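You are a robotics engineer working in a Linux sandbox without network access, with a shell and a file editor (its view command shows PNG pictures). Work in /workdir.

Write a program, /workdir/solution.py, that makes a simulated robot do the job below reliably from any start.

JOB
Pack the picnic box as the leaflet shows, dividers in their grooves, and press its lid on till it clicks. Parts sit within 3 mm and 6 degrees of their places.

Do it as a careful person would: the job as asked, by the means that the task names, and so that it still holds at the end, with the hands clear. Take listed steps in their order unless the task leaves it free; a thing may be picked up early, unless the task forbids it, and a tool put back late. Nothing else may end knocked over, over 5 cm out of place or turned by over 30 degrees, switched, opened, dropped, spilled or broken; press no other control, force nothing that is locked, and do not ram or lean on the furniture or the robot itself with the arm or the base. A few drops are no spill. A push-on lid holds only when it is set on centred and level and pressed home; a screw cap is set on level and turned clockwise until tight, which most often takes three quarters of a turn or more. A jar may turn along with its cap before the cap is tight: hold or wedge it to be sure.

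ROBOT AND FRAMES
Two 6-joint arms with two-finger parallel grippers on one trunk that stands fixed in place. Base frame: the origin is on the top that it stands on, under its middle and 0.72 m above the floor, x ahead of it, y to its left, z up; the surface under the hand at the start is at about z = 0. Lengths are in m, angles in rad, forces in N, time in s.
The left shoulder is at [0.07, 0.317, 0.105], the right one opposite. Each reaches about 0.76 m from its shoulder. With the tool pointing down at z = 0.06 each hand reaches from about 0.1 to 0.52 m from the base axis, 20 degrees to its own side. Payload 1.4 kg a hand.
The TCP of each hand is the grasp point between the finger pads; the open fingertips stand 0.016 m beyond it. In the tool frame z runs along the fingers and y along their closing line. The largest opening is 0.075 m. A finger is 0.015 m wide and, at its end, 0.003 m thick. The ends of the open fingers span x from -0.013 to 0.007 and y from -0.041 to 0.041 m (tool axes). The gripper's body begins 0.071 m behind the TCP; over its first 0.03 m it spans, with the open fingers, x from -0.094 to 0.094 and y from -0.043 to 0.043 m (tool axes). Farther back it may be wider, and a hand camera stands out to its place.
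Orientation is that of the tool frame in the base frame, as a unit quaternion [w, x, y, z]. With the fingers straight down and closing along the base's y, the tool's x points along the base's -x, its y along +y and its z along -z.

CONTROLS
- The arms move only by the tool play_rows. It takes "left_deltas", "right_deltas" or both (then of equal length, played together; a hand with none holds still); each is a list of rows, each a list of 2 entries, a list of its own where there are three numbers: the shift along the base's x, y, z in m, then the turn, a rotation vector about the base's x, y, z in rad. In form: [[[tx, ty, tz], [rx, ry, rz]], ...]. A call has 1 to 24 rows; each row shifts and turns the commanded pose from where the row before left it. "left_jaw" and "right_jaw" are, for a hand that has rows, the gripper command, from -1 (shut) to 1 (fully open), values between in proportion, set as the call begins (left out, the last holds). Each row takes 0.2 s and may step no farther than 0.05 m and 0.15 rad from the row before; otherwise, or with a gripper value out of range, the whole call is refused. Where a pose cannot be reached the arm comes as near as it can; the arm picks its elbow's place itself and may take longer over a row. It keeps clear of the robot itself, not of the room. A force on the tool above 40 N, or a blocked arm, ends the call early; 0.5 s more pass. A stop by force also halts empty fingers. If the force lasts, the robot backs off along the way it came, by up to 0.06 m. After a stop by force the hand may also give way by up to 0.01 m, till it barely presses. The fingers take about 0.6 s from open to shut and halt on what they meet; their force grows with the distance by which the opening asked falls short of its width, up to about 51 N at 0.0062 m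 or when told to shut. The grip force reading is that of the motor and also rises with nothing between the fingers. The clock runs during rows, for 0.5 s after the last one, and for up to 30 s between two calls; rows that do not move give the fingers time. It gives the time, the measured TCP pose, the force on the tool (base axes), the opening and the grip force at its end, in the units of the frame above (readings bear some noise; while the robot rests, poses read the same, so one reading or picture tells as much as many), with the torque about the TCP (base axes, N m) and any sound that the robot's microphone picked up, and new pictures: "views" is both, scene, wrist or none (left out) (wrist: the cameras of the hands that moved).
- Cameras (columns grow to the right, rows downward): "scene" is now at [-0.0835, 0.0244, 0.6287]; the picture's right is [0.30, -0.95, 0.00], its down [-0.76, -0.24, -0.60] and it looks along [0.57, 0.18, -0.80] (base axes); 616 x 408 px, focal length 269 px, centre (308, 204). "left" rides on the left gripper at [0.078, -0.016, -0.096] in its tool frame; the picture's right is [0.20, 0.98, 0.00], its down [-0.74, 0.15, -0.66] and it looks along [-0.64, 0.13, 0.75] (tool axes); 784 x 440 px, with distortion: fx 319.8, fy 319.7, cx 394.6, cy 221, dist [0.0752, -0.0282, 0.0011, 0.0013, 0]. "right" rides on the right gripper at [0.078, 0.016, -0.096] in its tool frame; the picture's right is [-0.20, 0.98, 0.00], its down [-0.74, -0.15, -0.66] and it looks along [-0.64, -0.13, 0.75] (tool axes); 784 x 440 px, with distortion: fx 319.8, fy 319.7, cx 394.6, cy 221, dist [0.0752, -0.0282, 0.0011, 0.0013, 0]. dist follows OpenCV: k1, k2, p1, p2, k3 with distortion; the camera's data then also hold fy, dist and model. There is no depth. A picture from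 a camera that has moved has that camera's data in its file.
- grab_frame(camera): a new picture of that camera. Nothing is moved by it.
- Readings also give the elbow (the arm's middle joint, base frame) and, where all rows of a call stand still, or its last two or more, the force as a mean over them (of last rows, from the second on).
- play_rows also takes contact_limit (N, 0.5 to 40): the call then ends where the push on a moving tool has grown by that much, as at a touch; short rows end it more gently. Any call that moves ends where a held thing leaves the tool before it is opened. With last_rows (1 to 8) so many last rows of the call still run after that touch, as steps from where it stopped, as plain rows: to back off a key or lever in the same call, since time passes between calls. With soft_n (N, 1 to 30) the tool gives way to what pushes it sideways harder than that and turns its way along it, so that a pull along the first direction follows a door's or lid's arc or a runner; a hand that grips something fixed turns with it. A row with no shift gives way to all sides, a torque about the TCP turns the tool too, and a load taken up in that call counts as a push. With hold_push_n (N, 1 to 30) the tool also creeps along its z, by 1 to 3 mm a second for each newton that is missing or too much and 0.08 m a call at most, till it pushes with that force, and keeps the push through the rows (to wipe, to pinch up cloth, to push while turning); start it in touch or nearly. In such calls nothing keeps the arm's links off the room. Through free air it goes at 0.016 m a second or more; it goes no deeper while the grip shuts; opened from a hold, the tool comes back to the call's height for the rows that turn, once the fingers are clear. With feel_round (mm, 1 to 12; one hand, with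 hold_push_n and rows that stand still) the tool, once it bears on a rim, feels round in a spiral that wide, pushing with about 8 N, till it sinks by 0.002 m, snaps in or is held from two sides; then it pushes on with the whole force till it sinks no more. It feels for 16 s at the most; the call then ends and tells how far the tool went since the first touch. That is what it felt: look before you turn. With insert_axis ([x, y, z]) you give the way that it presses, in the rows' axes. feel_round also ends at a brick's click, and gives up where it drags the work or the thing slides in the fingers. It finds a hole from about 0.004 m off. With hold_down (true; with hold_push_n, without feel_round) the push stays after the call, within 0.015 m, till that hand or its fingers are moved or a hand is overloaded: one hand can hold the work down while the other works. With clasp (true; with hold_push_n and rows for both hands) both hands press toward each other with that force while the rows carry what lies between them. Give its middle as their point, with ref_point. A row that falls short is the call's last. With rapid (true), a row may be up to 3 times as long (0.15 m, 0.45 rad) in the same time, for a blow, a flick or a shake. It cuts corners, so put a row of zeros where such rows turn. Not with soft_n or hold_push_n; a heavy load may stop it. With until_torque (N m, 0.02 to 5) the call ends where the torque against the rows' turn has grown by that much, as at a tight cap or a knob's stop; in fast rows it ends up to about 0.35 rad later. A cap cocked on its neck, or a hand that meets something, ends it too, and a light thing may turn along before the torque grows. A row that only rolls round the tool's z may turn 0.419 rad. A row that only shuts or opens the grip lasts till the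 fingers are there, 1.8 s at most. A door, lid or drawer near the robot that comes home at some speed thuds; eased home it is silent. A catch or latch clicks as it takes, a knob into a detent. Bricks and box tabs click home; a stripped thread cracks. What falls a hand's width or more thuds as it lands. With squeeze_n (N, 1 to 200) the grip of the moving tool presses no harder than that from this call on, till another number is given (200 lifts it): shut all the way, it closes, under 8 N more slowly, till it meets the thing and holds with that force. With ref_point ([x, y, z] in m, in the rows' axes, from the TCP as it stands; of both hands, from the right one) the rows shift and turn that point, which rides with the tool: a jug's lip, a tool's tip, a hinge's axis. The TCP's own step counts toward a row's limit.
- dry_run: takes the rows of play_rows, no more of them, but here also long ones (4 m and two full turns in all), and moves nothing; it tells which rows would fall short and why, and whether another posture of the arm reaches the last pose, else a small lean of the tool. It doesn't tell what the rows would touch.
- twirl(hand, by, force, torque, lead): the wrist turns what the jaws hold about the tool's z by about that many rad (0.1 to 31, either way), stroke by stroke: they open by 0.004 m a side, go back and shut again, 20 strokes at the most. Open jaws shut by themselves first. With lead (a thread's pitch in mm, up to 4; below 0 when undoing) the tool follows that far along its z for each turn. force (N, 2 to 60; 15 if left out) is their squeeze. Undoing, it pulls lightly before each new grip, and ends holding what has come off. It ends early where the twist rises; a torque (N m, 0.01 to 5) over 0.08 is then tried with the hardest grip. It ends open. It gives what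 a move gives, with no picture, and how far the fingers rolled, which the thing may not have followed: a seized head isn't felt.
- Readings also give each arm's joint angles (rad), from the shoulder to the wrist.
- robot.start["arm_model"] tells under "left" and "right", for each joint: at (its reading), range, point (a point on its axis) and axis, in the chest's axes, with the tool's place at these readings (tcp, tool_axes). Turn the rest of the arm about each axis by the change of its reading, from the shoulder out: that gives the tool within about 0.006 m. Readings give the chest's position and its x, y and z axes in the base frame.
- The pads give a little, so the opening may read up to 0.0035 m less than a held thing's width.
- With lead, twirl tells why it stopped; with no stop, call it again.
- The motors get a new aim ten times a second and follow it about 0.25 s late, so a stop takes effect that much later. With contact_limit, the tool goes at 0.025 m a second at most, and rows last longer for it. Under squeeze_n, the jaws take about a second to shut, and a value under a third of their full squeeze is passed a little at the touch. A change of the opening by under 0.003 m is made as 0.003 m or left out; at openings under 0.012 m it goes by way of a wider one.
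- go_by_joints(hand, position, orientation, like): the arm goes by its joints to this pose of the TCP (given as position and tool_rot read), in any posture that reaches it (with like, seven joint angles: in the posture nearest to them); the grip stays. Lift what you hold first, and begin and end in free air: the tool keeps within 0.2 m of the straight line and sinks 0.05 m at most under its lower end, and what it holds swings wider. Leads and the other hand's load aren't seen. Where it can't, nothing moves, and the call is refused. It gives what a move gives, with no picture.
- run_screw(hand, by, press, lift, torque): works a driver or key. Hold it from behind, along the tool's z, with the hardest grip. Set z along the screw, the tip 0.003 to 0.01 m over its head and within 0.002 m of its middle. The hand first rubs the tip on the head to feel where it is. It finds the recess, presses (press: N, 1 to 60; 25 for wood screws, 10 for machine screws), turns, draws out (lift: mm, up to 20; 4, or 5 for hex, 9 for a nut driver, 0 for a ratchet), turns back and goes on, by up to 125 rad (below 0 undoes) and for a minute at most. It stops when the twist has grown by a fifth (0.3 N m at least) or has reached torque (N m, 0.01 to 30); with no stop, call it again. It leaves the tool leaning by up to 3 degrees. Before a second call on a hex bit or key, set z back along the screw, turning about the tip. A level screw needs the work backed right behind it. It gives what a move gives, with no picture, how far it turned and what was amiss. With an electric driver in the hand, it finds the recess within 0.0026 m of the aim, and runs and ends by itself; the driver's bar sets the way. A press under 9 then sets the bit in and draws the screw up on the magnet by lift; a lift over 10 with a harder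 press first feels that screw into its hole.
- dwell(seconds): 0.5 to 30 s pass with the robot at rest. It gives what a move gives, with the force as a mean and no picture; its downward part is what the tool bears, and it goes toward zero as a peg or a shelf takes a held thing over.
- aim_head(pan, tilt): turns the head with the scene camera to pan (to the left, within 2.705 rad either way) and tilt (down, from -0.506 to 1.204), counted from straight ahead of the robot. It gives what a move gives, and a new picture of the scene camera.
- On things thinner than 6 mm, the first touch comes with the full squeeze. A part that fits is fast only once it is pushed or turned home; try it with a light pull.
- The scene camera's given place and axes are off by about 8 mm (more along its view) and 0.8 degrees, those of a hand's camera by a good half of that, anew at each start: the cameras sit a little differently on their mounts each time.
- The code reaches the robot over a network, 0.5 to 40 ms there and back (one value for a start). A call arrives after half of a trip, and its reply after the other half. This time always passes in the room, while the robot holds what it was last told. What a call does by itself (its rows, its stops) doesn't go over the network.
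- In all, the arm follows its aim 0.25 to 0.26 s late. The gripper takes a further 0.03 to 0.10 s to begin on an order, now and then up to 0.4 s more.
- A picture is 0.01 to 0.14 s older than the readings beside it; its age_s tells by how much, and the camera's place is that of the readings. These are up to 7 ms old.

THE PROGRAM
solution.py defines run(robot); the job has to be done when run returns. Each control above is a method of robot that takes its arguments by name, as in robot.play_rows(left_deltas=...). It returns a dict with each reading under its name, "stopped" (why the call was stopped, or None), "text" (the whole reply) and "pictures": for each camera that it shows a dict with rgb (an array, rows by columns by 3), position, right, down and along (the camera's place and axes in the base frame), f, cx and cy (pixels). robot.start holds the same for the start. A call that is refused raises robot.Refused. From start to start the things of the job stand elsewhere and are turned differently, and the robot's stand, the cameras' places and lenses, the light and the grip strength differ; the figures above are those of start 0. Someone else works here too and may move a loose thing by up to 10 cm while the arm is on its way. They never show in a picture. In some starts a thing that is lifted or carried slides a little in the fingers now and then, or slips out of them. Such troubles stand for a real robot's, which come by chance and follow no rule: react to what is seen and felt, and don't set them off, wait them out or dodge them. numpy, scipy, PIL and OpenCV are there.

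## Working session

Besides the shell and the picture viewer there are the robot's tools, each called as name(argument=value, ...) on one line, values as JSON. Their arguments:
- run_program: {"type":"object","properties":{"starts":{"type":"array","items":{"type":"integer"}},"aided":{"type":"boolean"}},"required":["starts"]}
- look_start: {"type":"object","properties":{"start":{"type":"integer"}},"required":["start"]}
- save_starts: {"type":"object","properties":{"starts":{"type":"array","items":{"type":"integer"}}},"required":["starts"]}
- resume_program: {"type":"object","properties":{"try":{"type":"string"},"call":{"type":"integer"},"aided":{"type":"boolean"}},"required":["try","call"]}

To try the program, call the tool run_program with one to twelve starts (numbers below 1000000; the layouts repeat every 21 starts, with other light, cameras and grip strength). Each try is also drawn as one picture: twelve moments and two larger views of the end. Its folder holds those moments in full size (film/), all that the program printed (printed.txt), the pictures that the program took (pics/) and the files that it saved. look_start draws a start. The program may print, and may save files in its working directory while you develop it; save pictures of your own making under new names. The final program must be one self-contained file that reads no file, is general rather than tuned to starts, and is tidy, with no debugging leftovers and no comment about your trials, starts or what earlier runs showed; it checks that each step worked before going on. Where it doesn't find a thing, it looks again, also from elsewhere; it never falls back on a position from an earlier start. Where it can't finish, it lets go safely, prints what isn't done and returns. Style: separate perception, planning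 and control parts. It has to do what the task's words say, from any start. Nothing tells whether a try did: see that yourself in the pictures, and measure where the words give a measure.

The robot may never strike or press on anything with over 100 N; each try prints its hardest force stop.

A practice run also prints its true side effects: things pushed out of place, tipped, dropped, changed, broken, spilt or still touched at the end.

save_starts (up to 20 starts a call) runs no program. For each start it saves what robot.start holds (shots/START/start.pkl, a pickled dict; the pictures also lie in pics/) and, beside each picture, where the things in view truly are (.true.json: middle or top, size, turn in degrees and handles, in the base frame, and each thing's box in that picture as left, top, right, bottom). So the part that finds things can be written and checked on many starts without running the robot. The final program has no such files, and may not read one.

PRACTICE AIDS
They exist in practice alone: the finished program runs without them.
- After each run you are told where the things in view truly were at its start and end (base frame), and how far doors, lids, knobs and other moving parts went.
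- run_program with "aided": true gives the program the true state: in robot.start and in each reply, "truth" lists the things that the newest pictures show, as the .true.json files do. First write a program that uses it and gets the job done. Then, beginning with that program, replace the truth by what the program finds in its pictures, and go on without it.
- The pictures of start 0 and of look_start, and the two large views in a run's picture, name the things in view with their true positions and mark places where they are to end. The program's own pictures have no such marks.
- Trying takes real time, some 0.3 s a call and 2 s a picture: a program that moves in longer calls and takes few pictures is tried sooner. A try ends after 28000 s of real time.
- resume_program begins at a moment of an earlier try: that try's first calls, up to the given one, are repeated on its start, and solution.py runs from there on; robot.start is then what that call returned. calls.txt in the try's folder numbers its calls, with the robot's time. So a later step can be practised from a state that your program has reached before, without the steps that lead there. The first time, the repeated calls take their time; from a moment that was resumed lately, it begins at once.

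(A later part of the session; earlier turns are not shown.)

```bash
cd /workdir; head -c 29000 src/d_scene.py
```

```text
# ======================================================================================
# Perception: one joint belief about the arms, the cameras and the things
# ======================================================================================

class Belief:
    """A Gaussian over all the small errors; each user owns a slot of it."""

    def __init__(self):
        self.mean, self.cov = np.zeros(0), np.zeros((0, 0))

    def claim(self, sigma):
        slot = slice(len(self.mean), len(self.mean) + len(sigma))
        self.mean, self.cov = np.pad(self.mean, (0, len(sigma))), np.pad(self.cov, (0, len(sigma)))
        self.reset(slot, np.diag(sigma ** 2))
        return slot

    def reset(self, slot, covariance):
        self.fade(slot, np.zeros(len(covariance)), covariance)

    def fade(self, slot, keep, covariance):
        self.mean[slot] *= keep
        self.cov[slot] *= keep[:, None]
        self.cov[:, slot] *= keep
        self.cov[slot, slot] += covariance

    def update(self, slopes, information, pull):
        """Take in evidence about slopes @ errors."""
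        cross = self.cov @ slopes.T
        gain = cross @ np.linalg.inv(np.eye(len(pull)) + information @ slopes @ cross)
        self.mean += gain @ pull
        self.cov -= gain @ information @ cross.T
        self.cov = (self.cov + self.cov.T) / 2


class Node:
    """Something with an uncertain pose on its parent; without a parent it is on the table."""

    def __init__(self, belief, parent=None, base=None, sigma=np.zeros(6)):
        self.belief, self.parent, self.base = belief, parent, base
        self.slot = belief.claim(sigma)

    @property
    def local(self):
        return self.base @ twisted(self.belief.mean[self.slot])

    @property
    def pose(self):
        return self.parent.pose @ self.local if self.parent else self.local

    def slopes(self):
        """The twist of this node, about the base frame's origin, per error."""
        slopes = self.parent.slopes() if self.parent else np.zeros((6, len(self.belief.mean)))
        slopes[:, self.slot] += adjoint(self.pose)
        return slopes


class Thing(Node):
    """A part or an obstacle. It is known once found, and sure once seen from close by."""

    def __init__(self, belief, kind):
        super().__init__(belief)
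        self.kind, self.solids = kind, kind.solids
        self.sure, self.seen, self.missed = False, -1, -1

    @property
    def known(self):
        return self.base is not None

    @property
    def middle(self):
        return (self.pose @ shift(*self.kind.middle))[:3, 3]

    def put(self, pose, sigma, parent=None):
        """Start afresh at a pose, with deviations about the middle in the parent's axes."""
        self.parent, self.base = parent, inverse(parent.pose) @ pose if parent else pose
        self.belief.reset(self.slot, doubt(self.kind, self.base, sigma))

    def loosen(self, sigma):
        self.belief.fade(self.slot, np.ones(6), doubt(self.kind, self.base, sigma))

    def forget(self):
        self.parent, self.base, self.sure = None, None, False


def doubt(kind, pose, sigma):
    change = adjoint(frame(pose[:3, :3].T, kind.middle))
    return change @ np.diag(sigma ** 2) @ change.T


class Hand:
    """Where a tool truly is: its reading, bent by joint offsets, sag, play and the arm's footing."""

    PLAY = np.full(6, 0.12 * DEG)
    MASSES = np.array([1.2, 1.0, 0.4, 1.2])     # upper arm, forearm, wrist, gripper
    SHARES = np.array([[0, .5, .5, 0, 0, 0], [0, 0, .5, .5, 0, 0], [0, 0, 0, 1, 0, 0], [0, 0, 0, 0, 0, 1]])
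    BORNE = np.arange(6)[:, None] <= np.array([1, 2, 3, 5])

    def __init__(self, belief, name, start):
        self.belief, self.name, self.parent = belief, name, None
        self.linkage = Linkage(start["arm_model"][name])
        self.footing = belief.claim(spread(7, 0.8))
        self.offsets = belief.claim(np.full(6, 1.5 * DEG))
        self.softness = belief.claim(np.array([0, 3, 4, 10, 10, 10]) * 1e-3)
        self.play = belief.claim(self.PLAY)
        self.joints = self.width = None
        self.read(start)
        mount = inverse(self.reading) @ camera_pose(start["pictures"][name])
        self.camera = Node(belief, self, mount, spread(3.3, 0.4))

    def read(self, reply):
        w, *xyz = reply[self.name + "_tool_rot"]
        self.reading = frame(Rotation.from_quat([*xyz, w]).as_matrix(), reply[self.name + "_position"])
        self.force = np.array(reply[self.name + "_wrist_force"])
        joints, width = self.linkage.joints(self.reading), reply[self.name + "_grip_width"]
        if self.joints is not None:
            keep = np.exp(-(abs(joints - self.joints) - 0.001).clip(0) / 0.08)
            self.belief.fade(self.play, keep, np.diag(self.PLAY ** 2 * (1 - keep ** 2)))
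        if self.width is None or abs(width - self.width) > 0.25 * MM:
            self.width, self.solids = width, finger_solids(width)
        self.joints = joints
        self.axes, self.loads = self._mechanics(joints)
        self._cache = None, None

    def _mechanics(self, joints):
        """The joints' unit twists and the torque that gravity puts on each."""
        links = self.linkage.links(joints)
        points = np.stack([link[..., :3, 3] for link in links], -2)
        axes = np.stack([link[..., :3, axis] for link, axis in zip(links, Linkage.AXES)], -2)
        weights = self.SHARES @ points
        weights[..., 3, :] -= 0.07 * axes[..., 5, :]
        levers = weights[..., None, :, :] - points[..., None, :]
        torques = 9.8 * (levers[..., 0] * axes[..., 1:2] - levers[..., 1] * axes[..., 0:1])
        return np.concatenate([np.cross(points, axes), axes], -1), (torques * self.BORNE) @ self.MASSES

    def truth(self, reading):
        """The true tool pose at a reading, or at a stack of them."""
        mean, joints = self.belief.mean, self.linkage.joints(reading)
        bent = joints + mean[self.offsets] + mean[self.play] + mean[self.softness] * self._mechanics(joints)[1]
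        base = shift(*self.linkage.base)
        footing = base @ twisted(mean[self.footing]) @ inverse(base)
        return footing @ self.linkage.tool(bent) @ inverse(self.linkage.tool(joints)) @ reading

    def reading_for(self, pose, rounds=3):
        """The reading at which the tool is truly at a pose."""
        reading = pose
        for _ in range(rounds):
            reading = reading @ inverse(self.truth(reading)) @ pose
        return reading

    @property
    def pose(self):
        key = self.belief.mean.tobytes()
        if self._cache[0] != key:
            self._cache = key, self.truth(self.reading)
        return self._cache[1]

    def slopes(self):
        slopes = np.zeros((6, len(self.belief.mean)))
        slopes[:, self.footing] = adjoint(shift(*self.linkage.base))
        slopes[:, self.offsets] = slopes[:, self.play] = self.axes.T
        slopes[:, self.softness] = self.axes.T * self.loads
        return slopes


def camera_pose(data):
    axes = np.array([data["right"], data["down"], data["along"]], float).T
    return frame(Rotation.from_matrix(axes).as_matrix(), data["position"])


def heading(pose):
    return np.arctan2(pose[1, 0], pose[0, 0])


def resting(kind, pose, point):
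    """The pose moved so that the thing rests on the level of a point, with its middle above that point."""
    points = carry(pose, kind.points)
    middle = carry(pose, kind.middle[None])[0]
    return shift(point[0] - middle[0], point[1] - middle[1], point[2] - points[:, 2].min()) @ pose


class Scene:
    """Finds and follows everything on the table in the pictures it is given."""

    def __init__(self, start):
        self.belief = belief = Belief()
        self.hands = {name: Hand(belief, name, start) for name in HANDS}
        self.cameras = {name: hand.camera for name, hand in self.hands.items()}
        self.cameras["scene"] = Node(belief, sigma=spread(np.array([8, 8, 14]), 0.9))
        self.gains = dict.fromkeys(self.cameras, np.array([0.95, 1.0, 1.12]))
        self.mat, self.box, self.leaflet, self.rack, self.cloth, self.lid = (
            Thing(belief, kind) for kind in (MAT, BOX, LEAFLET, RACK, CLOTH, LID))
        self.parts = [Thing(belief, kind) for kind, *_ in PLAN]
        self.things = [self.mat, self.box, *self.parts, self.lid, self.leaflet, self.rack, self.cloth]
        self.count = 0

    def read(self, reply):
        for hand in self.hands.values():
            hand.read(reply)

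    def observe(self, name, data):
        """Update the belief with one picture."""
        self.count += 1
        self.picture, self.camera = Picture(data, self.gains[name]), self.cameras[name]
        self.close = name != "scene"
        self.fits = []  #DEV
        if not self.close:
            self.camera.base = camera_pose(data)
            if not self.mat.known:
                self._find_mat()
        if not self.mat.known or (self.close and not self.leaflet.known):
            return
        if self._balance(name):
            self.picture = Picture(data, self.gains[name])
        self._calibrate()
        for thing in (self.mat, self.box, *self.parts, self.lid):
            if thing.known and (thing.sure or not self.close or thing in (self.mat, self.box)):
                self._follow(thing)
        if not self.close and not self.leaflet.known:
            self._find_surroundings()
        sought = [t for t in (self.box, self.lid, *self.parts)
                  if not t.known or t.missed > t.seen or (self.close and not t.sure)]
        for kind in dict.fromkeys(t.kind for t in sought):
            self._search([t for t in sought if t.kind is kind])
        if not self.rack.sure:
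            self._find_rack()

    # ---- what a picture should show ---------------------------------------------------

    def _others(self, *but):
        """Everything else that can hide a thing, as (solid, pose in the camera's frame)."""
        view = inverse(self.camera.pose)
        nodes = [t for t in self.things if t.known and t is not self.mat] + list(self.hands.values())
        nodes = [node for node in nodes if node not in but]
        poses = [view @ node.pose for node in nodes]
        return [(solid, pose) for node, pose in zip(nodes, poses) for solid in node.solids if solid.paint != "clear"]

    def _relation(self, node):
        """A node's pose in the camera's frame, its twist per error, and that twist's covariance."""
        slopes = adjoint(inverse(node.pose)) @ (node.slopes() - self.camera.slopes())
        return inverse(self.camera.pose) @ node.pose, slopes, slopes @ self.belief.cov @ slopes.T

    def _on_level(self, pixels, height):
        """Where the sight lines through pixels meet a level plane."""
        eye = self.camera.pose
        rays = self.picture.rays(np.asarray(pixels, float)) @ eye[:3, :3].T
        return eye[:3, 3] + rays * ((height - eye[2, 3]) / rays[:, 2:].clip(max=-1e-3))

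    def _blobs(self, mask, height, least):
        """The patches of a mask, each as a sample of its points on a level plane and its area there."""
        count, labels, stats, _ = cv2.connectedComponentsWithStats(mask.astype("u1"))
        for label in range(1, count):
            x, y, width, rows, size = stats[label]
            if size >= least:
                pixels = np.argwhere(labels[y:y + rows, x:x + width] == label)[::size // 1500 + 1, ::-1] + (x, y)
                points = self._on_level(pixels, height)
                depth = carry(inverse(self.camera.pose), points)[:, 2].mean()
                yield points, size * (depth / self.picture.focal[0]) ** 2

    def _balance(self, name):
        """Set the camera's white balance from the bare mat; tells whether it changed."""
        grid = np.stack(np.meshgrid(np.arange(-0.38, 0.39, 0.01), np.arange(-0.13, 0.14, 0.01), [0.006]), -1)
        points = carry(inverse(self.camera.pose) @ self.mat.pose, grid.reshape(-1, 3))
        points = points[self.picture.shows(self.picture.pixels(points))]
        points = points[~hidden(points, self._others(self.mat), 8 * MM)]
        pixels = self.picture.pixels(points)[None]
        bare = probe(self.picture.paint("mat"), pixels)[0] > 0.2 if len(points) else np.zeros(0, bool)
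        if bare.sum() < 120:
            return False
        gain = MAT_COLOUR / np.median(probe(self.picture.raw, pixels)[0][bare], axis=0)
        changed = abs(gain / self.gains[name] - 1).max() > 0.05
        self.gains[name] = (gain + self.gains[name]) / 2 if self.close and not changed else gain
        return changed

    # ---- following known things -------------------------------------------------------

    def _accept(self, match, slopes, pose, middle, radius):
        """Fuse a match, allowing for small faults of the shape and the lens."""
        blur = 0.12 * MM + 0.15 * norm((pose @ shift(*middle))[:3, 3]) / self.picture.focal[0]
        change = adjoint(shift(*middle))
        floor = change @ np.diag(np.repeat([blur, blur / radius], 3) ** 2) @ change.T
        soften = np.linalg.inv(np.eye(6) + match.information @ floor)
        self.belief.update(slopes, soften @ match.information, soften @ match.pull)

    def _calibrate(self):
        """Learn from the fingers how a hand's camera sits on its mount."""
        hand = self.camera.parent
        if hand is None or hand.width < 20 * MM or np.trace(self.belief.cov[self.camera.slot, self.camera.slot]) < 1e-6:
            return
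        pose, slopes, covariance = self._relation(hand)
        match = fit(self.picture, hand.solids, pose, covariance, self._others(hand), rounds=7)
        self.fits.append(("fingers", match))  #DEV
        if match and match.count > 120 and match.support > 0.8:
            self._accept(match, slopes, pose, np.zeros(3), 0.05)

    def _follow(self, thing):
        kind = thing.kind
        pose, slopes, covariance = self._relation(thing)
        if (thing.sure and not self.close) or (self.close and norm(pose[:3, 3]) > 0.3 + 2 * kind.radius):
            return
        others = self._others(thing)
        outline = Outline(self.picture, kind.solids, pose, others)
        if len(outline) < 16:
            return
        moves = outline.slopes(pose)
        reach = 3 * np.sqrt(((moves @ covariance) * moves).sum(1)).max()
        start = None
        if reach > 6 and kind is not MAT:
            start = slide_onto(self.picture, kind, pose, others, min(reach, 70))[0]
        match = fit(self.picture, kind.solids, pose, covariance, others, start)
        self.fits.append((kind.name, match))  #DEV
        if match and match.support > (0.35 if kind is MAT else 0.55):
            self._accept(match, slopes, pose, kind.middle, kind.radius)
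            thing.seen, thing.sure = self.count, thing.sure or self.close
        elif match and match.count > 30 and match.support < 0.3:
            thing.missed = self.count

    # ---- finding things ---------------------------------------------------------------

    def _find_mat(self):
        """The mat is the cool rectangle on the warm table; its far side is the one away from the robot."""
        cell, (_, saturation, value) = 0.005, self.picture.hsv
        coolness = (1 - saturation / 0.35).clip(0, 1) * (value > 0.25)
        span = np.arange(-1.0, 1.0, cell)
        grid = np.stack(np.meshgrid(span, span, [MAT.height]), -1)[:, :, 0]
        length, width = np.round(2 * MAT.half / cell).astype(int)
        best = 0.25, None
        for yaw in np.arange(-180, 180, 3) * DEG:
            axes = turn(2, yaw)
            if axes[0, 1] > -0.1:
                pixels = self.picture.pixels(carry(inverse(self.camera.pose) @ axes, grid[len(span) // 2:]))
                plan = probe(coolness, pixels) * self.picture.shows(pixels)
                band, ends = cv2.blur(plan, (length, 5)), cv2.blur(plan, (5, width))
                sides = np.maximum(*(np.roll(band, k * (width // 2 + 3), 0) for k in (-1, 1)))
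                ends = np.maximum(*(np.roll(ends, k * (length // 2 + 3), 1) for k in (-1, 1)))
                score = cv2.blur(plan, (length, width)) - 0.7 * sides - 0.3 * ends
                row, column = np.unravel_index(score.argmax(), score.shape)
                if score.max() > best[0]:
                    best = score.max(), axes @ shift(span[column], row * cell)
        print(best[0]) if PRINT else 0  #DEV
        if best[1] is not None:
            self.mat.put(best[1], spread(np.array([20, 20, 0.1]), np.array([0.01, 0.01, 3])))

    def on_mat(self, point):
        """How far a point lies inside the mat's edge, seen from above."""
        return (MAT.half - abs(carry(inverse(self.mat.pose), np.atleast_2d(point))[:, :2])).min(1)

    def _rest(self, kind, lean, yaw, point):
        """The pose, and the doubt about it, of a thing at rest with its middle over a point."""
        inside = self.on_mat(point)[0]
        astride = kind.small and abs(inside) < kind.radius + 10 * MM
        level = RACK_FLOOR if kind in DIVIDERS else MAT.height * np.clip(0.5 + inside / 0.03, 0, 1)
        pose = resting(kind, turn(2, yaw) @ turn(1, lean * DEG), (point[0], point[1], level))
        tilt = 12 if astride or lean else 4 if kind.small else 1.0
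        return pose, spread(np.array([10, 10, 3 if astride else 1]), np.array([tilt, tilt, 12]))

    def _candidates(self, kind, wanted):
        """Points over which lies a patch of a kind's topmost paint that nothing else accounts for."""
        mark = max((s for s in kind.solids if s.paint in PAINTS), key=lambda s: s.high[2])
        size = np.sort(mark.high - mark.low)
        view = inverse(self.camera.pose)
        screen = [(solid, view @ self.leaflet.pose) for solid in LEAFLET.solids]
        owners = [(solid, view @ other.pose) for other in self.things
                  if other.known and other not in wanted and other.missed <= other.seen
                  and any(s.paint == mark.paint for s in other.solids)
                  for solid in other.solids if solid.paint != "clear"]
        mask = self.picture.paint(mark.paint) > 0.5
        for points, area in self._blobs(mask, mark.centre[2] + 4 * MM, 40 if self.close else 3):
            point, seen = points.mean(0), carry(view, points)
            u, v, _ = carry(inverse(self.mat.pose), point[None])[0]
            if (0.08 < area / (size[1] * size[2]) < 3 and abs(u) < 0.6 and -0.4 < v < 0.3
                    and (not self.close or norm(seen.mean(0)) < 0.3 + kind.radius)
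                    and hidden(seen, screen, 3 * MM).mean() < 0.5 and hidden(2 * seen, owners, 2 * MM).mean() < 0.6):
                yield point

    def _recognise(self, kind, point, others):
        """Try a kind over a point in each of its ways of resting; gives the best (merit, pose, sigma, match)."""
        view = inverse(self.camera.pose)
        reach = np.clip(kind.radius * self.picture.focal[0] / norm(carry(view, point[None])[0]) / 2, 3, 30)
        trials, found = [], []
        for lean in (0, *kind.topples):
            step = 15 if not kind.small else 30 if self.close else 45
            yaws = range(-90, 90, step) if not kind.is_round else range(0, 360, step) if lean else [0]
            for yaw in yaws:
                pose, sigma = self._rest(kind, lean, heading(self.mat.pose) + yaw * DEG, point)
                slid, score = slide_onto(self.picture, kind, view @ pose, others, reach)
                trials.append((score + 0.1 * (lean == 0), pose, sigma, slid))
        for score, pose, sigma, slid in sorted(trials, key=lambda trial: -trial[0])[:4 if self.close else 2]:
            slopes = adjoint(inverse(pose)) @ self.camera.slopes()
            covariance = doubt(kind, pose, sigma) + slopes @ self.belief.cov @ slopes.T
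            match = fit(self.picture, kind.solids, view @ pose, covariance, others, slid) if score > 0.15 else None
            if match and match.count > 20 and match.contrast > 0.3:
                found.append((match.support + match.contrast + 0.05 * (pose[2, 2] > 0.9), pose, sigma, match))
        return max(found, key=lambda entry: entry[0], default=(0,))

    def _search(self, wanted):
        """Look for things of one kind that are unknown, gone from their place or not yet seen from close by."""
        kind, others = wanted[0].kind, self._others(*wanted)
        found = [self._recognise(kind, point, others) for point in self._candidates(kind, wanted)]
        taken = []
        for merit, pose, sigma, match in sorted((f for f in found if f[0] > 1.0), key=lambda entry: -entry[0]):
            middle = (self.camera.pose @ match.pose @ shift(*kind.middle))[:3, 3]
            there = [t for t in wanted if t.known and norm(t.middle - middle) < 15 * MM + kind.radius]
            lost = [t for t in wanted if not t.known or t.missed > t.seen]
            thing = min(there or lost, key=lambda t: norm(t.middle - middle) if t.known else 0.12, default=None)
            if thing and all(norm(middle - other) > kind.radius / 2 for other in taken):
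                self.fits.append((kind.name + " found %.2f" % merit, match))  #DEV
                thing.put(pose, sigma)
                self._accept(match, self._relation(thing)[1], inverse(self.camera.pose) @ pose, kind.middle, kind.radius)
                thing.seen, thing.sure = self.count, self.close and match.support > 0.75
                wanted.remove(thing)
                taken.append(middle)

    def _find_surroundings(self):
        """The leaflet leans behind the mat, and a cloth may lie near it."""
        behind, sigma = self.mat.pose @ shift(y=0.18) @ turn(0, -30 * DEG), spread(np.array([15, 15, 1]), 1)
        match = fit(self.picture, LEAFLET.solids, inverse(self.camera.pose) @ behind, doubt(LEAFLET, behind, sigma), [])
        self.fits.append(("leaflet", match))  #DEV
        self.leaflet.put(self.camera.pose @ match.pose if match and match.support > 0.5 else behind, sigma, self.mat)
        patches = [(area, points.mean(0)) for points, area in self._blobs(self.picture.paint("teal") > 0.5, 0.025, 60)
                   if self.on_mat(points.mean(0))[0] > -0.3]
        if patches:
            self.cloth.put(shift(*max(patches, key=lambda patch: patch[0])[1][:2]), spread(5, 1), self.mat)

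    def _find_rack(self):
        """The rack lies under the two dividers while they stand side by side."""
        long, short = self.parts[:2]
        if long.known and short.known and not (long.parent or short.parent) and norm(long.middle - short.middle) < 0.06:
            x, y, _ = (long.middle + short.middle) / 2
            self.rack.put(shift(x, y, MAT.height) @ turn(2, heading(long.pose)), spread(1, 1), self.mat)
            self.rack.sure = long.sure and short.sure
```

```bash
cd /workdir; cat src/e_plan.py; cat build.py sub.py; cat t_scene.py t_plan.py t_log.py viz.py solution.py dev.py
```

```text
# ======================================================================================
# Planning
# ======================================================================================

BITE = np.array([-1.3, 0, 10.5]) * MM   # the spot on the pads that is brought to a part
CRUISE = 68 * MM                        # everything on the table is lower than this
IMPOSSIBLE = 1e3


def _gripper_cloud():
    """Points on a shut gripper, and the side that each moves to as it opens."""
    points = []
    for z in (15.8, 14, 12, 10, 8, 5.5, 3, 0, -4, -8, -13, -19, -26, -35, -47, -55):
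        back, front, inner, outer = (np.interp(z, FINGER[:, 0], column) for column in FINGER.T[1:])
        across = np.linspace(back, front, 4 if z > -10 else 5)
        points += [(x, side * outer, z, side) for side in (-1, 1) for x in across]
        points += [(x, side * inner, z, side) for side in (-1, 1) for x in (back, front)]
    points += [(x, y, z, 0) for x in (-94, -45, 10) for y in (-62, -25, 25, 62) for z in (-58, -95)]
    points += [(x, y, z, 0) for x, z in ((68, -96), (86, -89), (102, -108), (-80, -166)) for y in (-27, 0, 27)]
    points = np.array(points, float)
    return points[:, :3] * MM, points[:, 3:] * (0, 1, 0)


GRIPPER, GRIPPER_SIDES = _gripper_cloud()


def gripper_points(width):
    return GRIPPER + GRIPPER_SIDES * np.reshape(width, np.shape(width) + (1, 1)) / 2


def clearance(points, obstacles, enough, floor=True):
    """For each set of points, the distance to the table or the nearest (solid, pose)."""
    flat = points.reshape(-1, 3)
    room = np.minimum(flat[:, 2], enough) if floor else np.full(len(flat), enough)
    low, high = flat.min(0), flat.max(0)
    for solid, pose in obstacles:
        centre = pose[:3, :3] @ solid.centre + pose[:3, 3]
        extent = abs(pose[:3, :3]) @ (solid.high - solid.low) / 2 + enough
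        if (centre + extent > low).all() and (centre - extent < high).all():
            near = np.flatnonzero(flat[:, 2] < centre[2] + extent[2])
            near = near[(abs(flat[near, :2] - centre[:2]) < extent[:2]).all(1)]
            room[near] = np.minimum(room[near], solid.distance(carry(inverse(pose), flat[near])))
    return room.reshape(points.shape[:-1]).min(-1)


@dataclass(eq=False)
class Grip:
    """A way of holding a part: the tool's pose in the part's frame, up to the part's symmetry."""
    tool: np.ndarray
    width: float
    cost: float
    final: bool     # whether the part may go into the box held like this


def spins(kind):
    return turn(2, np.arange(0, 360, 10 if kind.is_round else 180) * DEG)


def grips(kind):
    if kind in DIVIDERS:
        pitches, offsets = (0, 10, 20), (-42,) if kind is LONG_DIVIDER else (0,)
    elif kind is LID:
        pitches, offsets = (-15, 0, 10, 20, 30, 40, 47, 54), (0,)
    else:
        pitches, offsets = (-44, -36, -15, 0, 10, 20, 30, 40, 47, 54), (0,) if kind.is_round else (0, -2.5)
    found = []
    for pitch, offset, (rank, bite) in itertools.product(pitches, offsets, enumerate(kind.bites)):
        sideways = (0, 90) if kind in (LID, OMELETTE) and rank == 0 and offset == 0 else (0,)
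        for side, roll in itertools.product(sideways, (0, -14, 14) if pitch > 45 and rank == 0 else (0,)):
            tool = (turn(2, side * DEG) @ shift(offset * MM, 0, bite * MM) @ turn(0, roll * DEG)
                    @ turn(1, -pitch * DEG) @ DOWN @ shift(*-BITE))
            half = kind.solids[0].high[0 if side else 1]
            cost = ((pitch - 10 * kind.small) / 35) ** 2 + 0.15 * rank + 1.5 * (roll != 0) + 0.3 * (side != 0)
            final = not side and not roll and -20 < pitch <= (40 if kind.small else 20)
            found.append(Grip(tool, 2 * half, cost, final))
    return found


@dataclass
class Move:
    """One pick and set-down: the hand, its pose in the part's frame, and the part's next resting pose."""
    hand: Hand
    tool: np.ndarray
    width: float
    opening: float
    spot: np.ndarray = None     # None for the part's place in the box


class Planner:
    """Chooses hands, grips, stops on the way and routes."""

    def __init__(self, scene):
        self.scene = scene
        self.hands = list(scene.hands.values())
        self.barred = []    # (hand, tool pose) that the robot would not reach

    def place(self, thing):
        """Where the leaflet puts a thing, in the base frame."""
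        if thing.kind is LID:
            return self.scene.box.pose @ shift(z=20 * MM)
        kind, u, v, angle = PLAN[self.scene.parts.index(thing)]
        level = FLOOR + CUP_FLOOR * (kind in (PINK_CAKE, GREEN_CAKE))
        return self.scene.box.pose @ shift(u * MM, v * MM, level) @ turn(2, angle * DEG)

    def obstacles(self, *but):
        poses = [(t, t.pose) for t in self.scene.things if t.known and t not in but and not isinstance(t.parent, Hand)]
        fixed = [(TRUNK, np.eye(4))] + [(FOOT, shift(*hand.linkage.base)) for hand in self.hands]
        return [(solid, pose) for thing, pose in poses for solid in thing.solids] + fixed

    def _rate(self, thing, pose, tools, widths, gap, tolerance=-0.2 * MM):
        """Cost per hand of each tool pose (part's frame) on a thing at a pose, and the room it leaves."""
        poses = pose @ tools
        slack = []
        for hand in self.hands:
            readings = hand.reading_for(poses, rounds=1)
            slack.append(np.minimum(hand.linkage.slack(readings), hand.linkage.slack(raised(hand, readings, 0.045)) + 0.03))
        slack = np.array(slack)
        for hand, barred in self.barred:
            alike = (norm(poses[..., :3, 3] - barred[:3, 3]) < 0.03) & (poses[..., :3, 0] @ barred[:3, 0] > 0.93)
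            slack[self.hands.index(hand)][alike] = 0
        room = np.full(slack.shape[1:], -1.0)
        usable = slack.max(0) > 0.04
        if usable.any():
            own = [(solid, pose) for solid in thing.solids[1:] if thing.kind is LID]
            points = carry(poses[usable], gripper_points(np.broadcast_to(widths, usable.shape)[usable] + 2 * gap))
            room[usable] = clearance(points, self.obstacles(thing) + own, 10 * MM)
        cost = np.exp(-(slack.clip(0) - 0.04) / 0.12) + 2 * np.exp(-room.clip(-2 * MM) / (1.5 * MM))
        return np.where((slack > 0.04) & (room > -tolerance), cost, IMPOSSIBLE), room

    def choose(self, thing, prefer=None):
        """The best next move for a thing, straight into the box or by way of a free spot; None if there is none."""
        kind, options = thing.kind, grips(thing.kind)
        tools = spins(kind) @ np.array([grip.tool for grip in options])[:, None]
        widths = np.array([[grip.width] for grip in options])
        own = np.array([grip.cost for grip in options])
        final = np.array([grip.final for grip in options])

        def rate(pose):
            return self._rate(thing, pose, tools, widths, 3.5 * MM)

        put = np.full((2, len(options)), IMPOSSIBLE)
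        put[:, final] = self._rate(thing, self.place(thing), tools[final], widths[final], 1.5 * MM)[0].min(-1)
        pick, room = rate(thing.pose)
        if prefer:
            kept = inverse(thing.pose) @ prefer[1]
            pick += 0.5 * (3 - (tools[..., :3, :3] * kept[:3, :3]).sum((-1, -2))).clip(max=0.6)
            pick[1 - self.hands.index(prefer[0])] += 1
        take = pick.min(-1) + own
        best = (take + put).min(), (take + put).argmin(), None
        if kind not in DIVIDERS and best[0] > 3 and take.min() < IMPOSSIBLE:
            spots = self._free_spots(thing)
            for spot in spots:
                for pose in (spot @ turn(2, a) for a in np.arange(1 if kind.is_round else 6) * 30 * DEG):
                    there = rate(pose)[0].min(-1)
                    total = take + there + (there + own + put).min() + 1.5
                    best = min(best, (total.min(), total.argmin(), pose), key=lambda entry: entry[0])
            if best[0] >= IMPOSSIBLE and spots:
                best = self._turn_over(thing, spots[0], take, rate, own + put)
        if best[0] >= IMPOSSIBLE:
            return None
        hand, option = np.unravel_index(best[1], take.shape)
        spin = pick[hand, option].argmin()
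        gap = 3.5 * MM + np.clip(room[option, spin] - 3 * MM, 0, 4.5 * MM)
        move = Move(self.hands[hand], tools[option, spin], options[option].width, options[option].width + 2 * gap, best[2])
        move.cost = best[0], room[option, spin]  #DEV
        return move

    def _turn_over(self, thing, spot, take, rate, put):
        """Lay a toppled thing down again, pointing a way from which it can be stood up."""
        upright = rate(spot)[0].min(-1)
        onward = upright + (upright + put).min()
        best = IMPOSSIBLE, 0, None
        for yaw in np.arange(8) * 45 * DEG:
            pose = resting(thing.kind, spot @ turn(2, yaw) @ turn(1, 90 * DEG), spot[:3, 3])
            there = rate(pose)[0].min(-1)
            total = take + there + (there + onward).min()
            best = min(best, (total.min(), total.argmin(), pose), key=lambda entry: entry[0])
        return best

    def _free_spots(self, thing):
        """Bare, level places to set a thing down: one handy for each arm, and one that both reach."""
        grid = np.stack(np.meshgrid(np.arange(-0.4, 0.4, 0.015), np.arange(-0.27, 0.13, 0.015), [0.0]), -1)
        points = carry(self.scene.mat.pose, grid.reshape(-1, 3))
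        inside = self.scene.on_mat(points)
        size = thing.kind.radius if thing.kind.small else norm(thing.kind.half)
        room = clearance(points[:, None] + (0, 0, 0.017), self.obstacles(thing, self.scene.mat), 0.2, floor=False) - size
        level = (abs(inside) > size + 5 * MM) if thing.kind.small else inside > 0.07
        reach = np.array([norm(points - hand.linkage.base) for hand in self.hands])
        crowding = 2 * np.exp(-room / 0.025) + IMPOSSIBLE * ~(level & (room > 8 * MM)) + 0.3 * (inside < 0)
        awkward = ((reach - 0.33) / 0.13) ** 2
        points[:, 2] = MAT.height * (inside > 0)
        costs = [crowding + extra for extra in (*awkward, awkward.mean(0))]
        picks = dict.fromkeys(cost.argmin() for cost in costs if cost.min() < 4)
        return [shift(*points[i]) @ turn(2, heading(self.scene.mat.pose)) for i in picks]

    def set_down(self, hand, thing, pose):
        """The held thing's pose, among those equal to this one, that suits the hand best; None if none does."""
        options = spins(thing.kind)
        cost, room = self._rate(thing, pose, options @ inverse(thing.local), hand.width, 1.5 * MM, tolerance=1.5 * MM)
        best = cost[self.hands.index(hand)].argmin()
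        return (pose @ options[best], room[best]) if cost[self.hands.index(hand), best] < IMPOSSIBLE else None

    def route(self, hand, start, goal, held=None):
        """Readings along a free way between two readings, clear of the table's things and the leaflet."""
        linkage, obstacles = hand.linkage, self.obstacles()
        cloud = np.vstack([gripper_points(hand.width)] + ([carry(held.local, held.kind.points)] if held else []))
        first, last = linkage.joints(start), linkage.joints(goal)
        share = np.linspace(0, 1, 41)
        straight = linkage.tool(first + (last - first) * share[:, None])
        true = hand.pose @ inverse(hand.reading)
        lowest = carry(true @ straight, cloud)[..., 2].min(1)
        bulge = np.sin(share * np.pi).clip(0) ** 0.7
        sag = (np.minimum(np.interp(share, (0, 1), lowest[[0, -1]]), CRUISE) - lowest).clip(0)
        inward = linkage.base - straight[:, :3, 3] * (1, 1, 0)
        best = None
        for rise, retreat in ((0, 0), (0.02, 0), (0.04, 0), (0, 0.05), (0.04, 0.05), (0.02, 0.12), (0.06, 0.12), (0, -0.06)):
            way = straight.copy()
            way[:, 2, 3] += sag + rise * bulge
            way[:, :3, 3] += inward / norm(inward)[:, None] * retreat * bulge[:, None]
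            room = clearance(carry(true @ way, cloud), obstacles, 15 * MM)
            merit = room.min() - min(room[0], room[-1]) - (linkage.slack(way[1:-1]).min() < 0.005)
            if best is None or merit > best[0]:
                best = merit, way
            if merit > -1 * MM:
                break
        return best[1]


def raised(hand, poses, height):
    """Tool poses lifted by a height, and drawn in as far as a stretched arm needs for that."""
    out = poses.copy()
    outward = (poses[..., :3, 3] - hand.linkage.base) * (1, 1, 0)
    out[..., 2, 3] += height
    out[..., :3, 3] -= outward / norm(outward)[..., None] * (height * 0.3 * (norm(outward) > 0.55))[..., None]
    return out


import glob,sys
src=''.join(open(f).read() for f in sorted(glob.glob('/workdir/src/*.py')))
open('/workdir/main.py','w').write(src)
if len(sys.argv)>1:
    open(sys.argv[1],'w').write(''.join(l for l in src.splitlines(True) if '#DEV' not in l).rstrip()+'\n')
def sub(f,a,b):
    import glob
    f=glob.glob('/workdir/src/'+f+'*')[0];s=open(f).read();assert s.count(a)==1,(f,s.count(a),a);open(f,'w').write(s.replace(a,b))
def cut(f,a,b,new):
    import glob
    f=glob.glob('/workdir/src/'+f+'*')[0];s=open(f).read();assert s.count(a)==1,(f,s.count(a),a);i=s.index(a);j=s.index(b,i+1) if b else len(s);open(f,'w').write(s[:i]+new+s[j:])
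from main import *
import pickle,glob,time,json,sys
from mont import mont
from viz import draw
np.set_printoptions(linewidth=200,suppress=True,precision=1)
ims=[];lab=[]
NAME={'roll':'seaweed rice roll','blue cup':'fluted cup','red cup':'fluted cup','pink cake':'rice cake','green cake':'rice cake','omelette':'omelette slice','bottle':'sauce bottle','lid':'snap lid'}
for d in (['shots/'+a for a in sys.argv[1:]] or sorted(glob.glob('shots/*'),key=lambda s:int(s[6:]))):
    st=pickle.load(open(d+'/start.pkl','rb'));sc=Scene(st);t=time.time();sc.observe('scene',st['pictures']['scene']);t=time.time()-t
    tr=[th for th in json.load(open(d+'/pics/000_scene.true.json'))['things'] if 'size' in th];o='';errs=[]
    straight=st['left_position'][0]>.3
    tr+=[dict(name='box',centre=[.36,-.102,.019] if straight else [.394,.239,.019],yaw=-90 if straight else -135),dict(name='mat',centre=[.35,-.03,.003] if straight else [.438,.297,.003],yaw=-90 if straight else -135)]
    if sc.mat.known:
        X=shift(*tr[-1]['centre'][:2])@turn(2,tr[-1]['yaw']*DEG)@inverse(sc.mat.pose);o+=' (%.0f)'%(norm(X[:3,:3]@sc.mat.middle+X[:3,3]-sc.mat.middle)*1e3)
    for th in [sc.mat,sc.box,*sc.parts,sc.lid]:
        c=[x for x in tr if x['name']==NAME.get(th.kind.name,th.kind.name)]
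        if not th.known: o+=f' -{th.kind.name}';continue
        if not c: o+=f' ?{th.kind.name}';continue
        mid=carry(X,th.middle[None])[0];x=min(c,key=lambda x:norm(np.array(x['centre'])-mid));e=norm(np.array(x['centre'])-mid)*1e3;errs.append(e)
        dy=(heading(th.pose)/DEG-x['yaw']+90)%180-90 if th.kind.radius>.035 else 0
        if e>10 or abs(dy)>6: o+=f' !{th.kind.name}({e:.0f},{dy:.0f})'
        else: tr.remove(x)
    print(d[6:],f'{t:.1f}s err {np.median(errs or [0]):.1f}',o,'| left:',[x['name'][-5:] for x in tr if 'box' in x and x['name'] in NAME.values()]);ims.append(draw(sc,1.5));lab.append(d)
mont(ims[:4],'v/a.png',2,1,labels=lab)
from main import *
import pickle,glob,time,json,sys
np.set_printoptions(linewidth=200,suppress=True,precision=2)
NAME={'roll':'seaweed rice roll','blue cup':'fluted cup','red cup':'fluted cup','pink cake':'rice cake','green cake':'rice cake','omelette':'omelette slice','bottle':'sauce bottle','lid':'snap lid'}
def world(n):
    st=pickle.load(open(f'shots/{n}/start.pkl','rb'));sc=Scene(st);tr=[]
    for m in range(n,70,21):
        for f in glob.glob(f'shots/{m}/pics/*.true.json'):
            for t in json.load(open(f))['things']:
                if 'size' in t and not any(t['name']==x['name'] and norm(np.array(t['centre'])-x['centre'])<.01 for x in tr): tr.append(t)
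    straight=st['left_position'][0]>.3;M=shift(.35,-.03)@turn(2,-90*DEG) if straight else shift(.438,.297)@turn(2,-135*DEG);s=spread(1,1)
    sc.mat.put(M,s);sc.box.put(M@shift(.072,.01,.006),s);sc.rack.put(M@shift(.295,.075,.006),s);sc.leaflet.put(M@shift(y=.18)@turn(0,-30*DEG),s);sc.cloth.put(M@shift(-.54,-.08),s)
    for t in sc.parts+[sc.lid]:
        c=[x for x in tr if x['name']==NAME.get(t.kind.name,t.kind.name)]
        if c: x=c[0];tr.remove(x);t.put(shift(*x['centre'])@turn(2,x['yaw']*DEG)@turn(1,90*DEG*(x['tilt']>60))@shift(*-t.kind.middle),s)
    return sc
for n in [int(a) for a in sys.argv[1:]] or range(21):
    sc=world(n);pl=Planner(sc);o='';t0=time.time()
    for t in sc.parts+[sc.lid]:
        o+=' '+''.join(w[0] for w in t.kind.name.split()).upper()+':'
        for k in range(4):
            if not t.known: o+='?';break
            mv=pl.choose(t)
            if mv is None: o+='NONE(%.2f)'%norm(t.middle-mv0) if 0 else 'NONE';break
            z=mv.tool[:3,2];p=np.degrees(np.arctan2(-mv.tool[2,0]*-1,-mv.tool[2,2]))
            o+=f'{mv.hand.name[0]}{p:.0f}/{mv.cost[0]:.1f}'
            t.put(mv.hand.pose@inverse(mv.tool),spread(1,1),mv.hand);mv.hand.width=mv.width
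            r=pl.set_down(mv.hand,t,pl.place(t) if mv.spot is None else mv.spot)
            if r is None: o+='NOSET';break
            if mv.spot is None:
                if len(sys.argv)>1: P=inverse(sc.box.pose)@r[0]@mv.tool;o+=f'[fin{heading(P)/DEG%360-180:.0f} tip{(P@shift(z=.0158))[2,3]*1e3:.0f} room{r[1]*1e3:.1f}]'
                break
            t.put(r[0],spread(1,1));o+='>'
        t.put(pl.place(t),spread(1,1),sc.box)
    print(n,f'{time.time()-t0:.0f}s',o,flush=True)
from main import *
import pickle,glob,time,json,sys
from mont import mont
from viz import draw
np.set_printoptions(linewidth=200,suppress=True,precision=1)
log=pickle.load(open(sys.argv[1]+'/log.pkl','rb'));show=[int(a) for a in sys.argv[2:]]
sc=Scene(log[0]);ims=[];lab=[]
for i,r in enumerate(log):
    if 'left_position' in r: sc.read(r)
    for n in sorted(r['pictures'],key=lambda n:n!='scene'):
        t=time.time();sc.observe(n,r['pictures'][n])
        print(i,n,f'{time.time()-t:.1f}s',' | '.join(f'{k} {m.support:.2f}/{m.count}/{m.dbg[4]:.1f}' for k,m in sc.fits if m)[:170])
        if i in show: ims.append(draw(sc));lab.append(str(i))
M=inverse(sc.mat.pose)
print('mat',sc.mat.pose[:3,3]*1e3,heading(sc.mat.pose)/DEG)
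for t in sc.things[1:]:
    if t.known: P=M@t.pose;print(t.kind.name,t.sure,carry(M,t.middle[None])[0]*1e3,'yaw %.1f tilt %.1f'%(heading(P)/DEG,np.arccos(P[2,2])/DEG))
if ims: mont(ims,'v/a.png',2,1,labels=lab,rot=False)
pickle.dump(sc,open('v/sc.pkl','wb'))
import cv2,numpy as np
def draw(sc,scale=1):
    pic=sc.picture;im=cv2.cvtColor(pic.rgb.clip(0,255).astype('u1'),cv2.COLOR_RGB2BGR)
    if scale!=1: im=cv2.resize(im,None,fx=scale,fy=scale,interpolation=cv2.INTER_CUBIC)
    for n,m in sc.fits:
        if m is None: continue
        o,e,s,miss,sw=m.dbg
        for u,k,d in zip(o.pixels,s,miss):
            cv2.circle(im,tuple(np.round((u+.5)*scale-.5).astype(int)),1 if im.shape[1]==784 or scale>2 else 0,(0,255,0) if k>.1 and abs(d)<.5 else (255,255,0) if k>.1 and abs(d)<1 else (0,0,255),-1)
    if sc.close: im=cv2.rotate(im,cv2.ROTATE_180)
    for i,(n,m) in enumerate(sc.fits):
        if m is not None: cv2.putText(im,f'{n} {m.support:.2f} {m.count} {m.dbg[4]:.2f}',(4,30+13*i),0,.4,(255,0,255),1)
    return im
import sys; sys.path.insert(0,'/workdir')
from dev import *
def run(robot):
    b=Bot(robot)
    for j in(1,.5,0,-.5,-1,1):
        b.go('left',[0.33,0.20,0.12],Rz(-90)@Ry(5)@DOWN,jaw=j,still=4,quiet=True)
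    for j in(1,.5,0,-.5,-1,1):
        b.go('right',[0.33,-0.20,0.10],Rz(80)@DOWN,jaw=j,still=4,quiet=True)
    b.go('right',[0.30,-0.12,0.17],Rz(75)@Ry(-35)@DOWN,views='none')
    for yaw,jaw in((-15,1),(-15,-1),(-45,-1),(15,-1),(45,-1),(65,-1),(65,1),(-75,-1),(-105,-1),(-135,-1),(-135,1)):
        b.go('left',[0.32,0.02,0.075],Rz(yaw)@DOWN,jaw=jaw,views='none',still=4)
        r=robot.grab_frame(camera='right');b.log.append(r)
    b.save()
import numpy as np, time, pickle, cv2, json
from scipy.spatial.transform import Rotation as Rot
def q2R(q): return Rot.from_quat([q[1],q[2],q[3],q[0]]).as_matrix()
def rv(w): return cv2.Rodrigues(np.asarray(w,float))[0]
def lg(R): return Rot.from_matrix(R).as_rotvec()
DOWN=np.diag([-1.,1,-1])
def Rz(a): return rv([0,0,np.radians(a)])
def Ry(a): return rv([0,np.radians(a),0])
def Rx(a): return rv([np.radians(a),0,0])
def T(R=np.eye(3),p=(0,0,0)):
    M=np.eye(4);M[:3,:3]=R;M[:3,3]=p;return M
def inv(M): return T(M[:3,:3].T,-M[:3,:3].T@M[:3,3])
J=[0,1,3,4,5,6]
class Kin:
    def __init__(s,m,chest=(0,0,0.105)):
        s.q0=np.array(m['at'])[J]; s.rng=np.array(m['range'])[J]
        s.pt=np.array(m['point'])[J]+chest; s.ax=np.array(m['axis'])[J]; s.ax/=np.linalg.norm(s.ax,axis=1)[:,None]
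        U,_,V=np.linalg.svd(np.array(m['tool_axes']).T)
        s.M=T(U@V,np.array(m['tcp'])+chest)
    def fk(s,q,full=False):
        A=np.eye(4);pts=[];axs=[]
        for i in range(6):
            pts.append(A[:3,:3]@s.pt[i]+A[:3,3]);axs.append(A[:3,:3]@s.ax[i])
            R=rv(s.ax[i]*(q[i]-s.q0[i])); A=A@T(R,s.pt[i]-R@s.pt[i])
        A=A@s.M
        return (A,np.array(pts),np.array(axs)) if full else A
    def ik(s,M,q=None):
        q=s.q0.copy() if q is None else q.copy()
        for it in range(100):
            A,p,a=s.fk(q,True)
            e=np.r_[M[:3,3]-A[:3,3],0.2*lg(M[:3,:3]@A[:3,:3].T)]
            if np.linalg.norm(e)<1e-5: return q
            Jm=np.vstack([np.cross(a,A[:3,3]-p).T,0.2*a.T])
            d=np.linalg.solve(Jm.T@Jm+1e-5*np.eye(6),Jm.T@e)
            q=np.clip(q+d*min(1,0.3/np.abs(d).max()),s.rng[:,0]+0.03,s.rng[:,1]-0.03)
        return None
class Bot:
    def __init__(s,robot):
        s.r=robot; st=robot.start; s.last=st; s.log=[st]
        s.kin={h:Kin(st['arm_model'][h]) for h in('left','right')}
        s.cmd={h:s.pose(h) for h in s.kin}
    def pose(s,h): return T(q2R(s.last[h+'_tool_rot']),s.last[h+'_position'])
    def q(s,h): return np.array(s.last[h+'_joint angles'])[J]
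    def go(s,h,p,R,views='wrist',jaw=None,still=2,quiet=False,**kw):
        M=T(R,p);k=s.kin[h]
        qa=k.ik(s.cmd[h],s.q(h)); qb=k.ik(M,s.q(h))
        if qa is None: qa=s.q(h)
        if qb is None: print('unreachable',p); return None
        for n in range(1,100):
            Ms=[s.cmd[h]]+[k.fk(qa+(qb-qa)*i/n) for i in range(1,n)]+[M]
            rows=[[list(b[:3,3]-a[:3,3]),list(lg(b[:3,:3]@a[:3,:3].T))] for a,b in zip(Ms,Ms[1:])]
            if max(np.linalg.norm(r[0]) for r in rows)<0.035 and max(np.linalg.norm(r[1]) for r in rows)<0.14: break
        rows+=[[[0,0,0],[0,0,0]]]*still
        if jaw is not None: kw[h+'_jaw']=jaw
        while rows:
            r=s.r.play_rows(**{h+'_deltas':rows[:24]},views=views if len(rows)<=24 else 'none',**kw); rows=rows[24:]
        s.last=r; s.cmd[h]=M; r['cmd']=M; r['hand']=h; s.log.append(r)
        A=s.pose(h)
        bad=[k_+':'+str(v) for k_,v in r.items() if 'hand ' in k_]
        if bad or r['stopped']: s.cmd[h]=A
        if not quiet or bad: print(h,np.round(p,4),'err',np.round((A[:3,3]-p)*1000,1),np.round(np.degrees(lg(A[:3,:3]@R.T)),2),r['stopped'],r['clock'],r[h+'_wrist_force'],bad)
        return r
    def save(s): pickle.dump(s.log,open('log.pkl','wb'))
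def ray(p,uv):
    K=np.array([[p['f'],0,p['cx']],[0,p.get('fy',p['f']),p['cy']],[0,0,1]])
    x=cv2.undistortPoints(np.array(uv,float).reshape(-1,1,2),K,np.array(p.get('dist',np.zeros(5)),float)).reshape(-1,2)
    return np.c_[x,np.ones(len(x))]@np.array([p['right'],p['down'],p['along']])
def onz(p,uv,z):
    d=ray(p,uv); return p['position']+d*((z-p['position'][2])/d[:,2])[:,None]
```

```bash
cd /workdir; ls runs shots shots/0; cat shots/0/pics/*scene.true.json | head -60
```

```text
runs:
002_start1
004_start5
005_start5
006_start26
007_start17

shots:
0
1
10
11
12
13
14
15
16
17
18
19
2
20
21
22
23
24
25
26
27
28
29
3
30
31
32
33
38
4
42
47
5
52
59
6
63
7
8
9

shots/0:
pics
start.pkl
{"time_s": 0.0, "things": [{"name": "seaweed rice roll", "centre": [0.581, 0.628, 0.021], "size": [0.036, 0.036, 0.03], "yaw": -61.0, "tilt": 0, "foot_top_z": [0.006, 0.036], "box": [200, 120, 213, 132]}, {"name": "long divider", "centre": [0.297, 0.021, 0.026], "size": [0.183, 0.003, 0.034], "yaw": -135.0, "tilt": 0, "foot_top_z": [0.009, 0.043], "box": [336, 207, 376, 263]}, {"name": "short divider", "centre": [0.269, 0.049, 0.026], "size": [0.082, 0.003, 0.034], "yaw": -135.0, "tilt": 0, "foot_top_z": [0.009, 0.043], "box": [333, 226, 351, 254]}, {"name": "sauce bottle", "centre": [0.186, 0.083, 0.026], "size": [0.021, 0.021, 0.039], "yaw": 171.0, "tilt": 0, "foot_top_z": [0.006, 0.045], "box": [316, 258, 325, 271]}, {"name": "seaweed rice roll", "centre": [0.475, 0.709, 0.015], "size": [0.036, 0.036, 0.03], "yaw": 137.0, "tilt": 0, "foot_top_z": [0.0, 0.03], "box": [164, 135, 178, 148]}, {"name": "seaweed rice roll", "centre": [0.559, 0.523, 0.021], "size": [0.036, 0.036, 0.03], "yaw": -31.0, "tilt": 0, "foot_top_z": [0.006, 0.036], "box": [223, 129, 236, 142]}, {"name": "seaweed rice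 roll", "centre": [0.259, 0.474, 0.015], "size": [0.036, 0.036, 0.03], "yaw": 163.0, "tilt": 0, "foot_top_z": [0.0, 0.03], "box": [189, 197, 205, 213]}, {"name": "fluted cup", "centre": [0.466, 0.401, 0.017], "size": [0.047, 0.045, 0.023], "yaw": 26.0, "tilt": 0, "foot_top_z": [0.006, 0.029], "box": [242, 154, 257, 168]}, {"name": "rice cake", "centre": [0.087, 0.117, 0.022], "size": [0.03, 0.03, 0.031], "yaw": -107.0, "tilt": 0, "foot_top_z": [0.006, 0.037], "box": [287, 292, 301, 308]}, {"name": "fluted cup", "centre": [0.293, 0.407, 0.011], "size": [0.047, 0.045, 0.023], "yaw": -159.0, "tilt": 0, "foot_top_z": [0.0, 0.023], "box": [214, 194, 231, 210]}, {"name": "rice cake", "centre": [0.226, 0.321, 0.016], "size": [0.03, 0.03, 0.031], "yaw": -31.0, "tilt": 0, "foot_top_z": [0.0, 0.031], "box": [234, 221, 246, 235]}, {"name": "omelette slice", "centre": [0.365, -0.004, 0.019], "size": [0.019, 0.042, 0.029], "yaw": 5.0, "tilt": 12, "foot_top_z": [0.0, 0.037], "box": [360, 210, 377, 223]}, {"name": "omelette slice", "centre": [0.155, -0.021, 0.01], "size": [0.019, 0.042, 0.029], "yaw": -142.0, "tilt": 90, "foot_top_z": [0.0, 0.019], "box": [349, 282, 370, 300]}, {"name": "snap lid", "centre": [0.728, 0.484, 0.031], "size": [0.197, 0.145, 0.049], "yaw": -54.0, "tilt": 0, "foot_top_z": [0.006, 0.055], "box": [230, 92, 289, 130]}, {"name": "flags drawer", "centre": [0.437, -0.414, 0.042], "handles": [[0.337, -0.513, 0.055]], "moves": "slides", "axis": [-0.71, -0.71, 0.0], "now": 0.0, "shut_open": [0.0, 0.22], "box": [531, 255, 604, 286]}, {"name": "candles drawer", "centre": [0.437, -0.414, -0.098], "handles": [[0.337, -0.513, -0.085]], "moves": "slides", "axis": [-0.71, -0.71, 0.0], "now": 0.0, "shut_open": [0.0, 0.22], "box": [525, 279, 559, 300]}]}
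```

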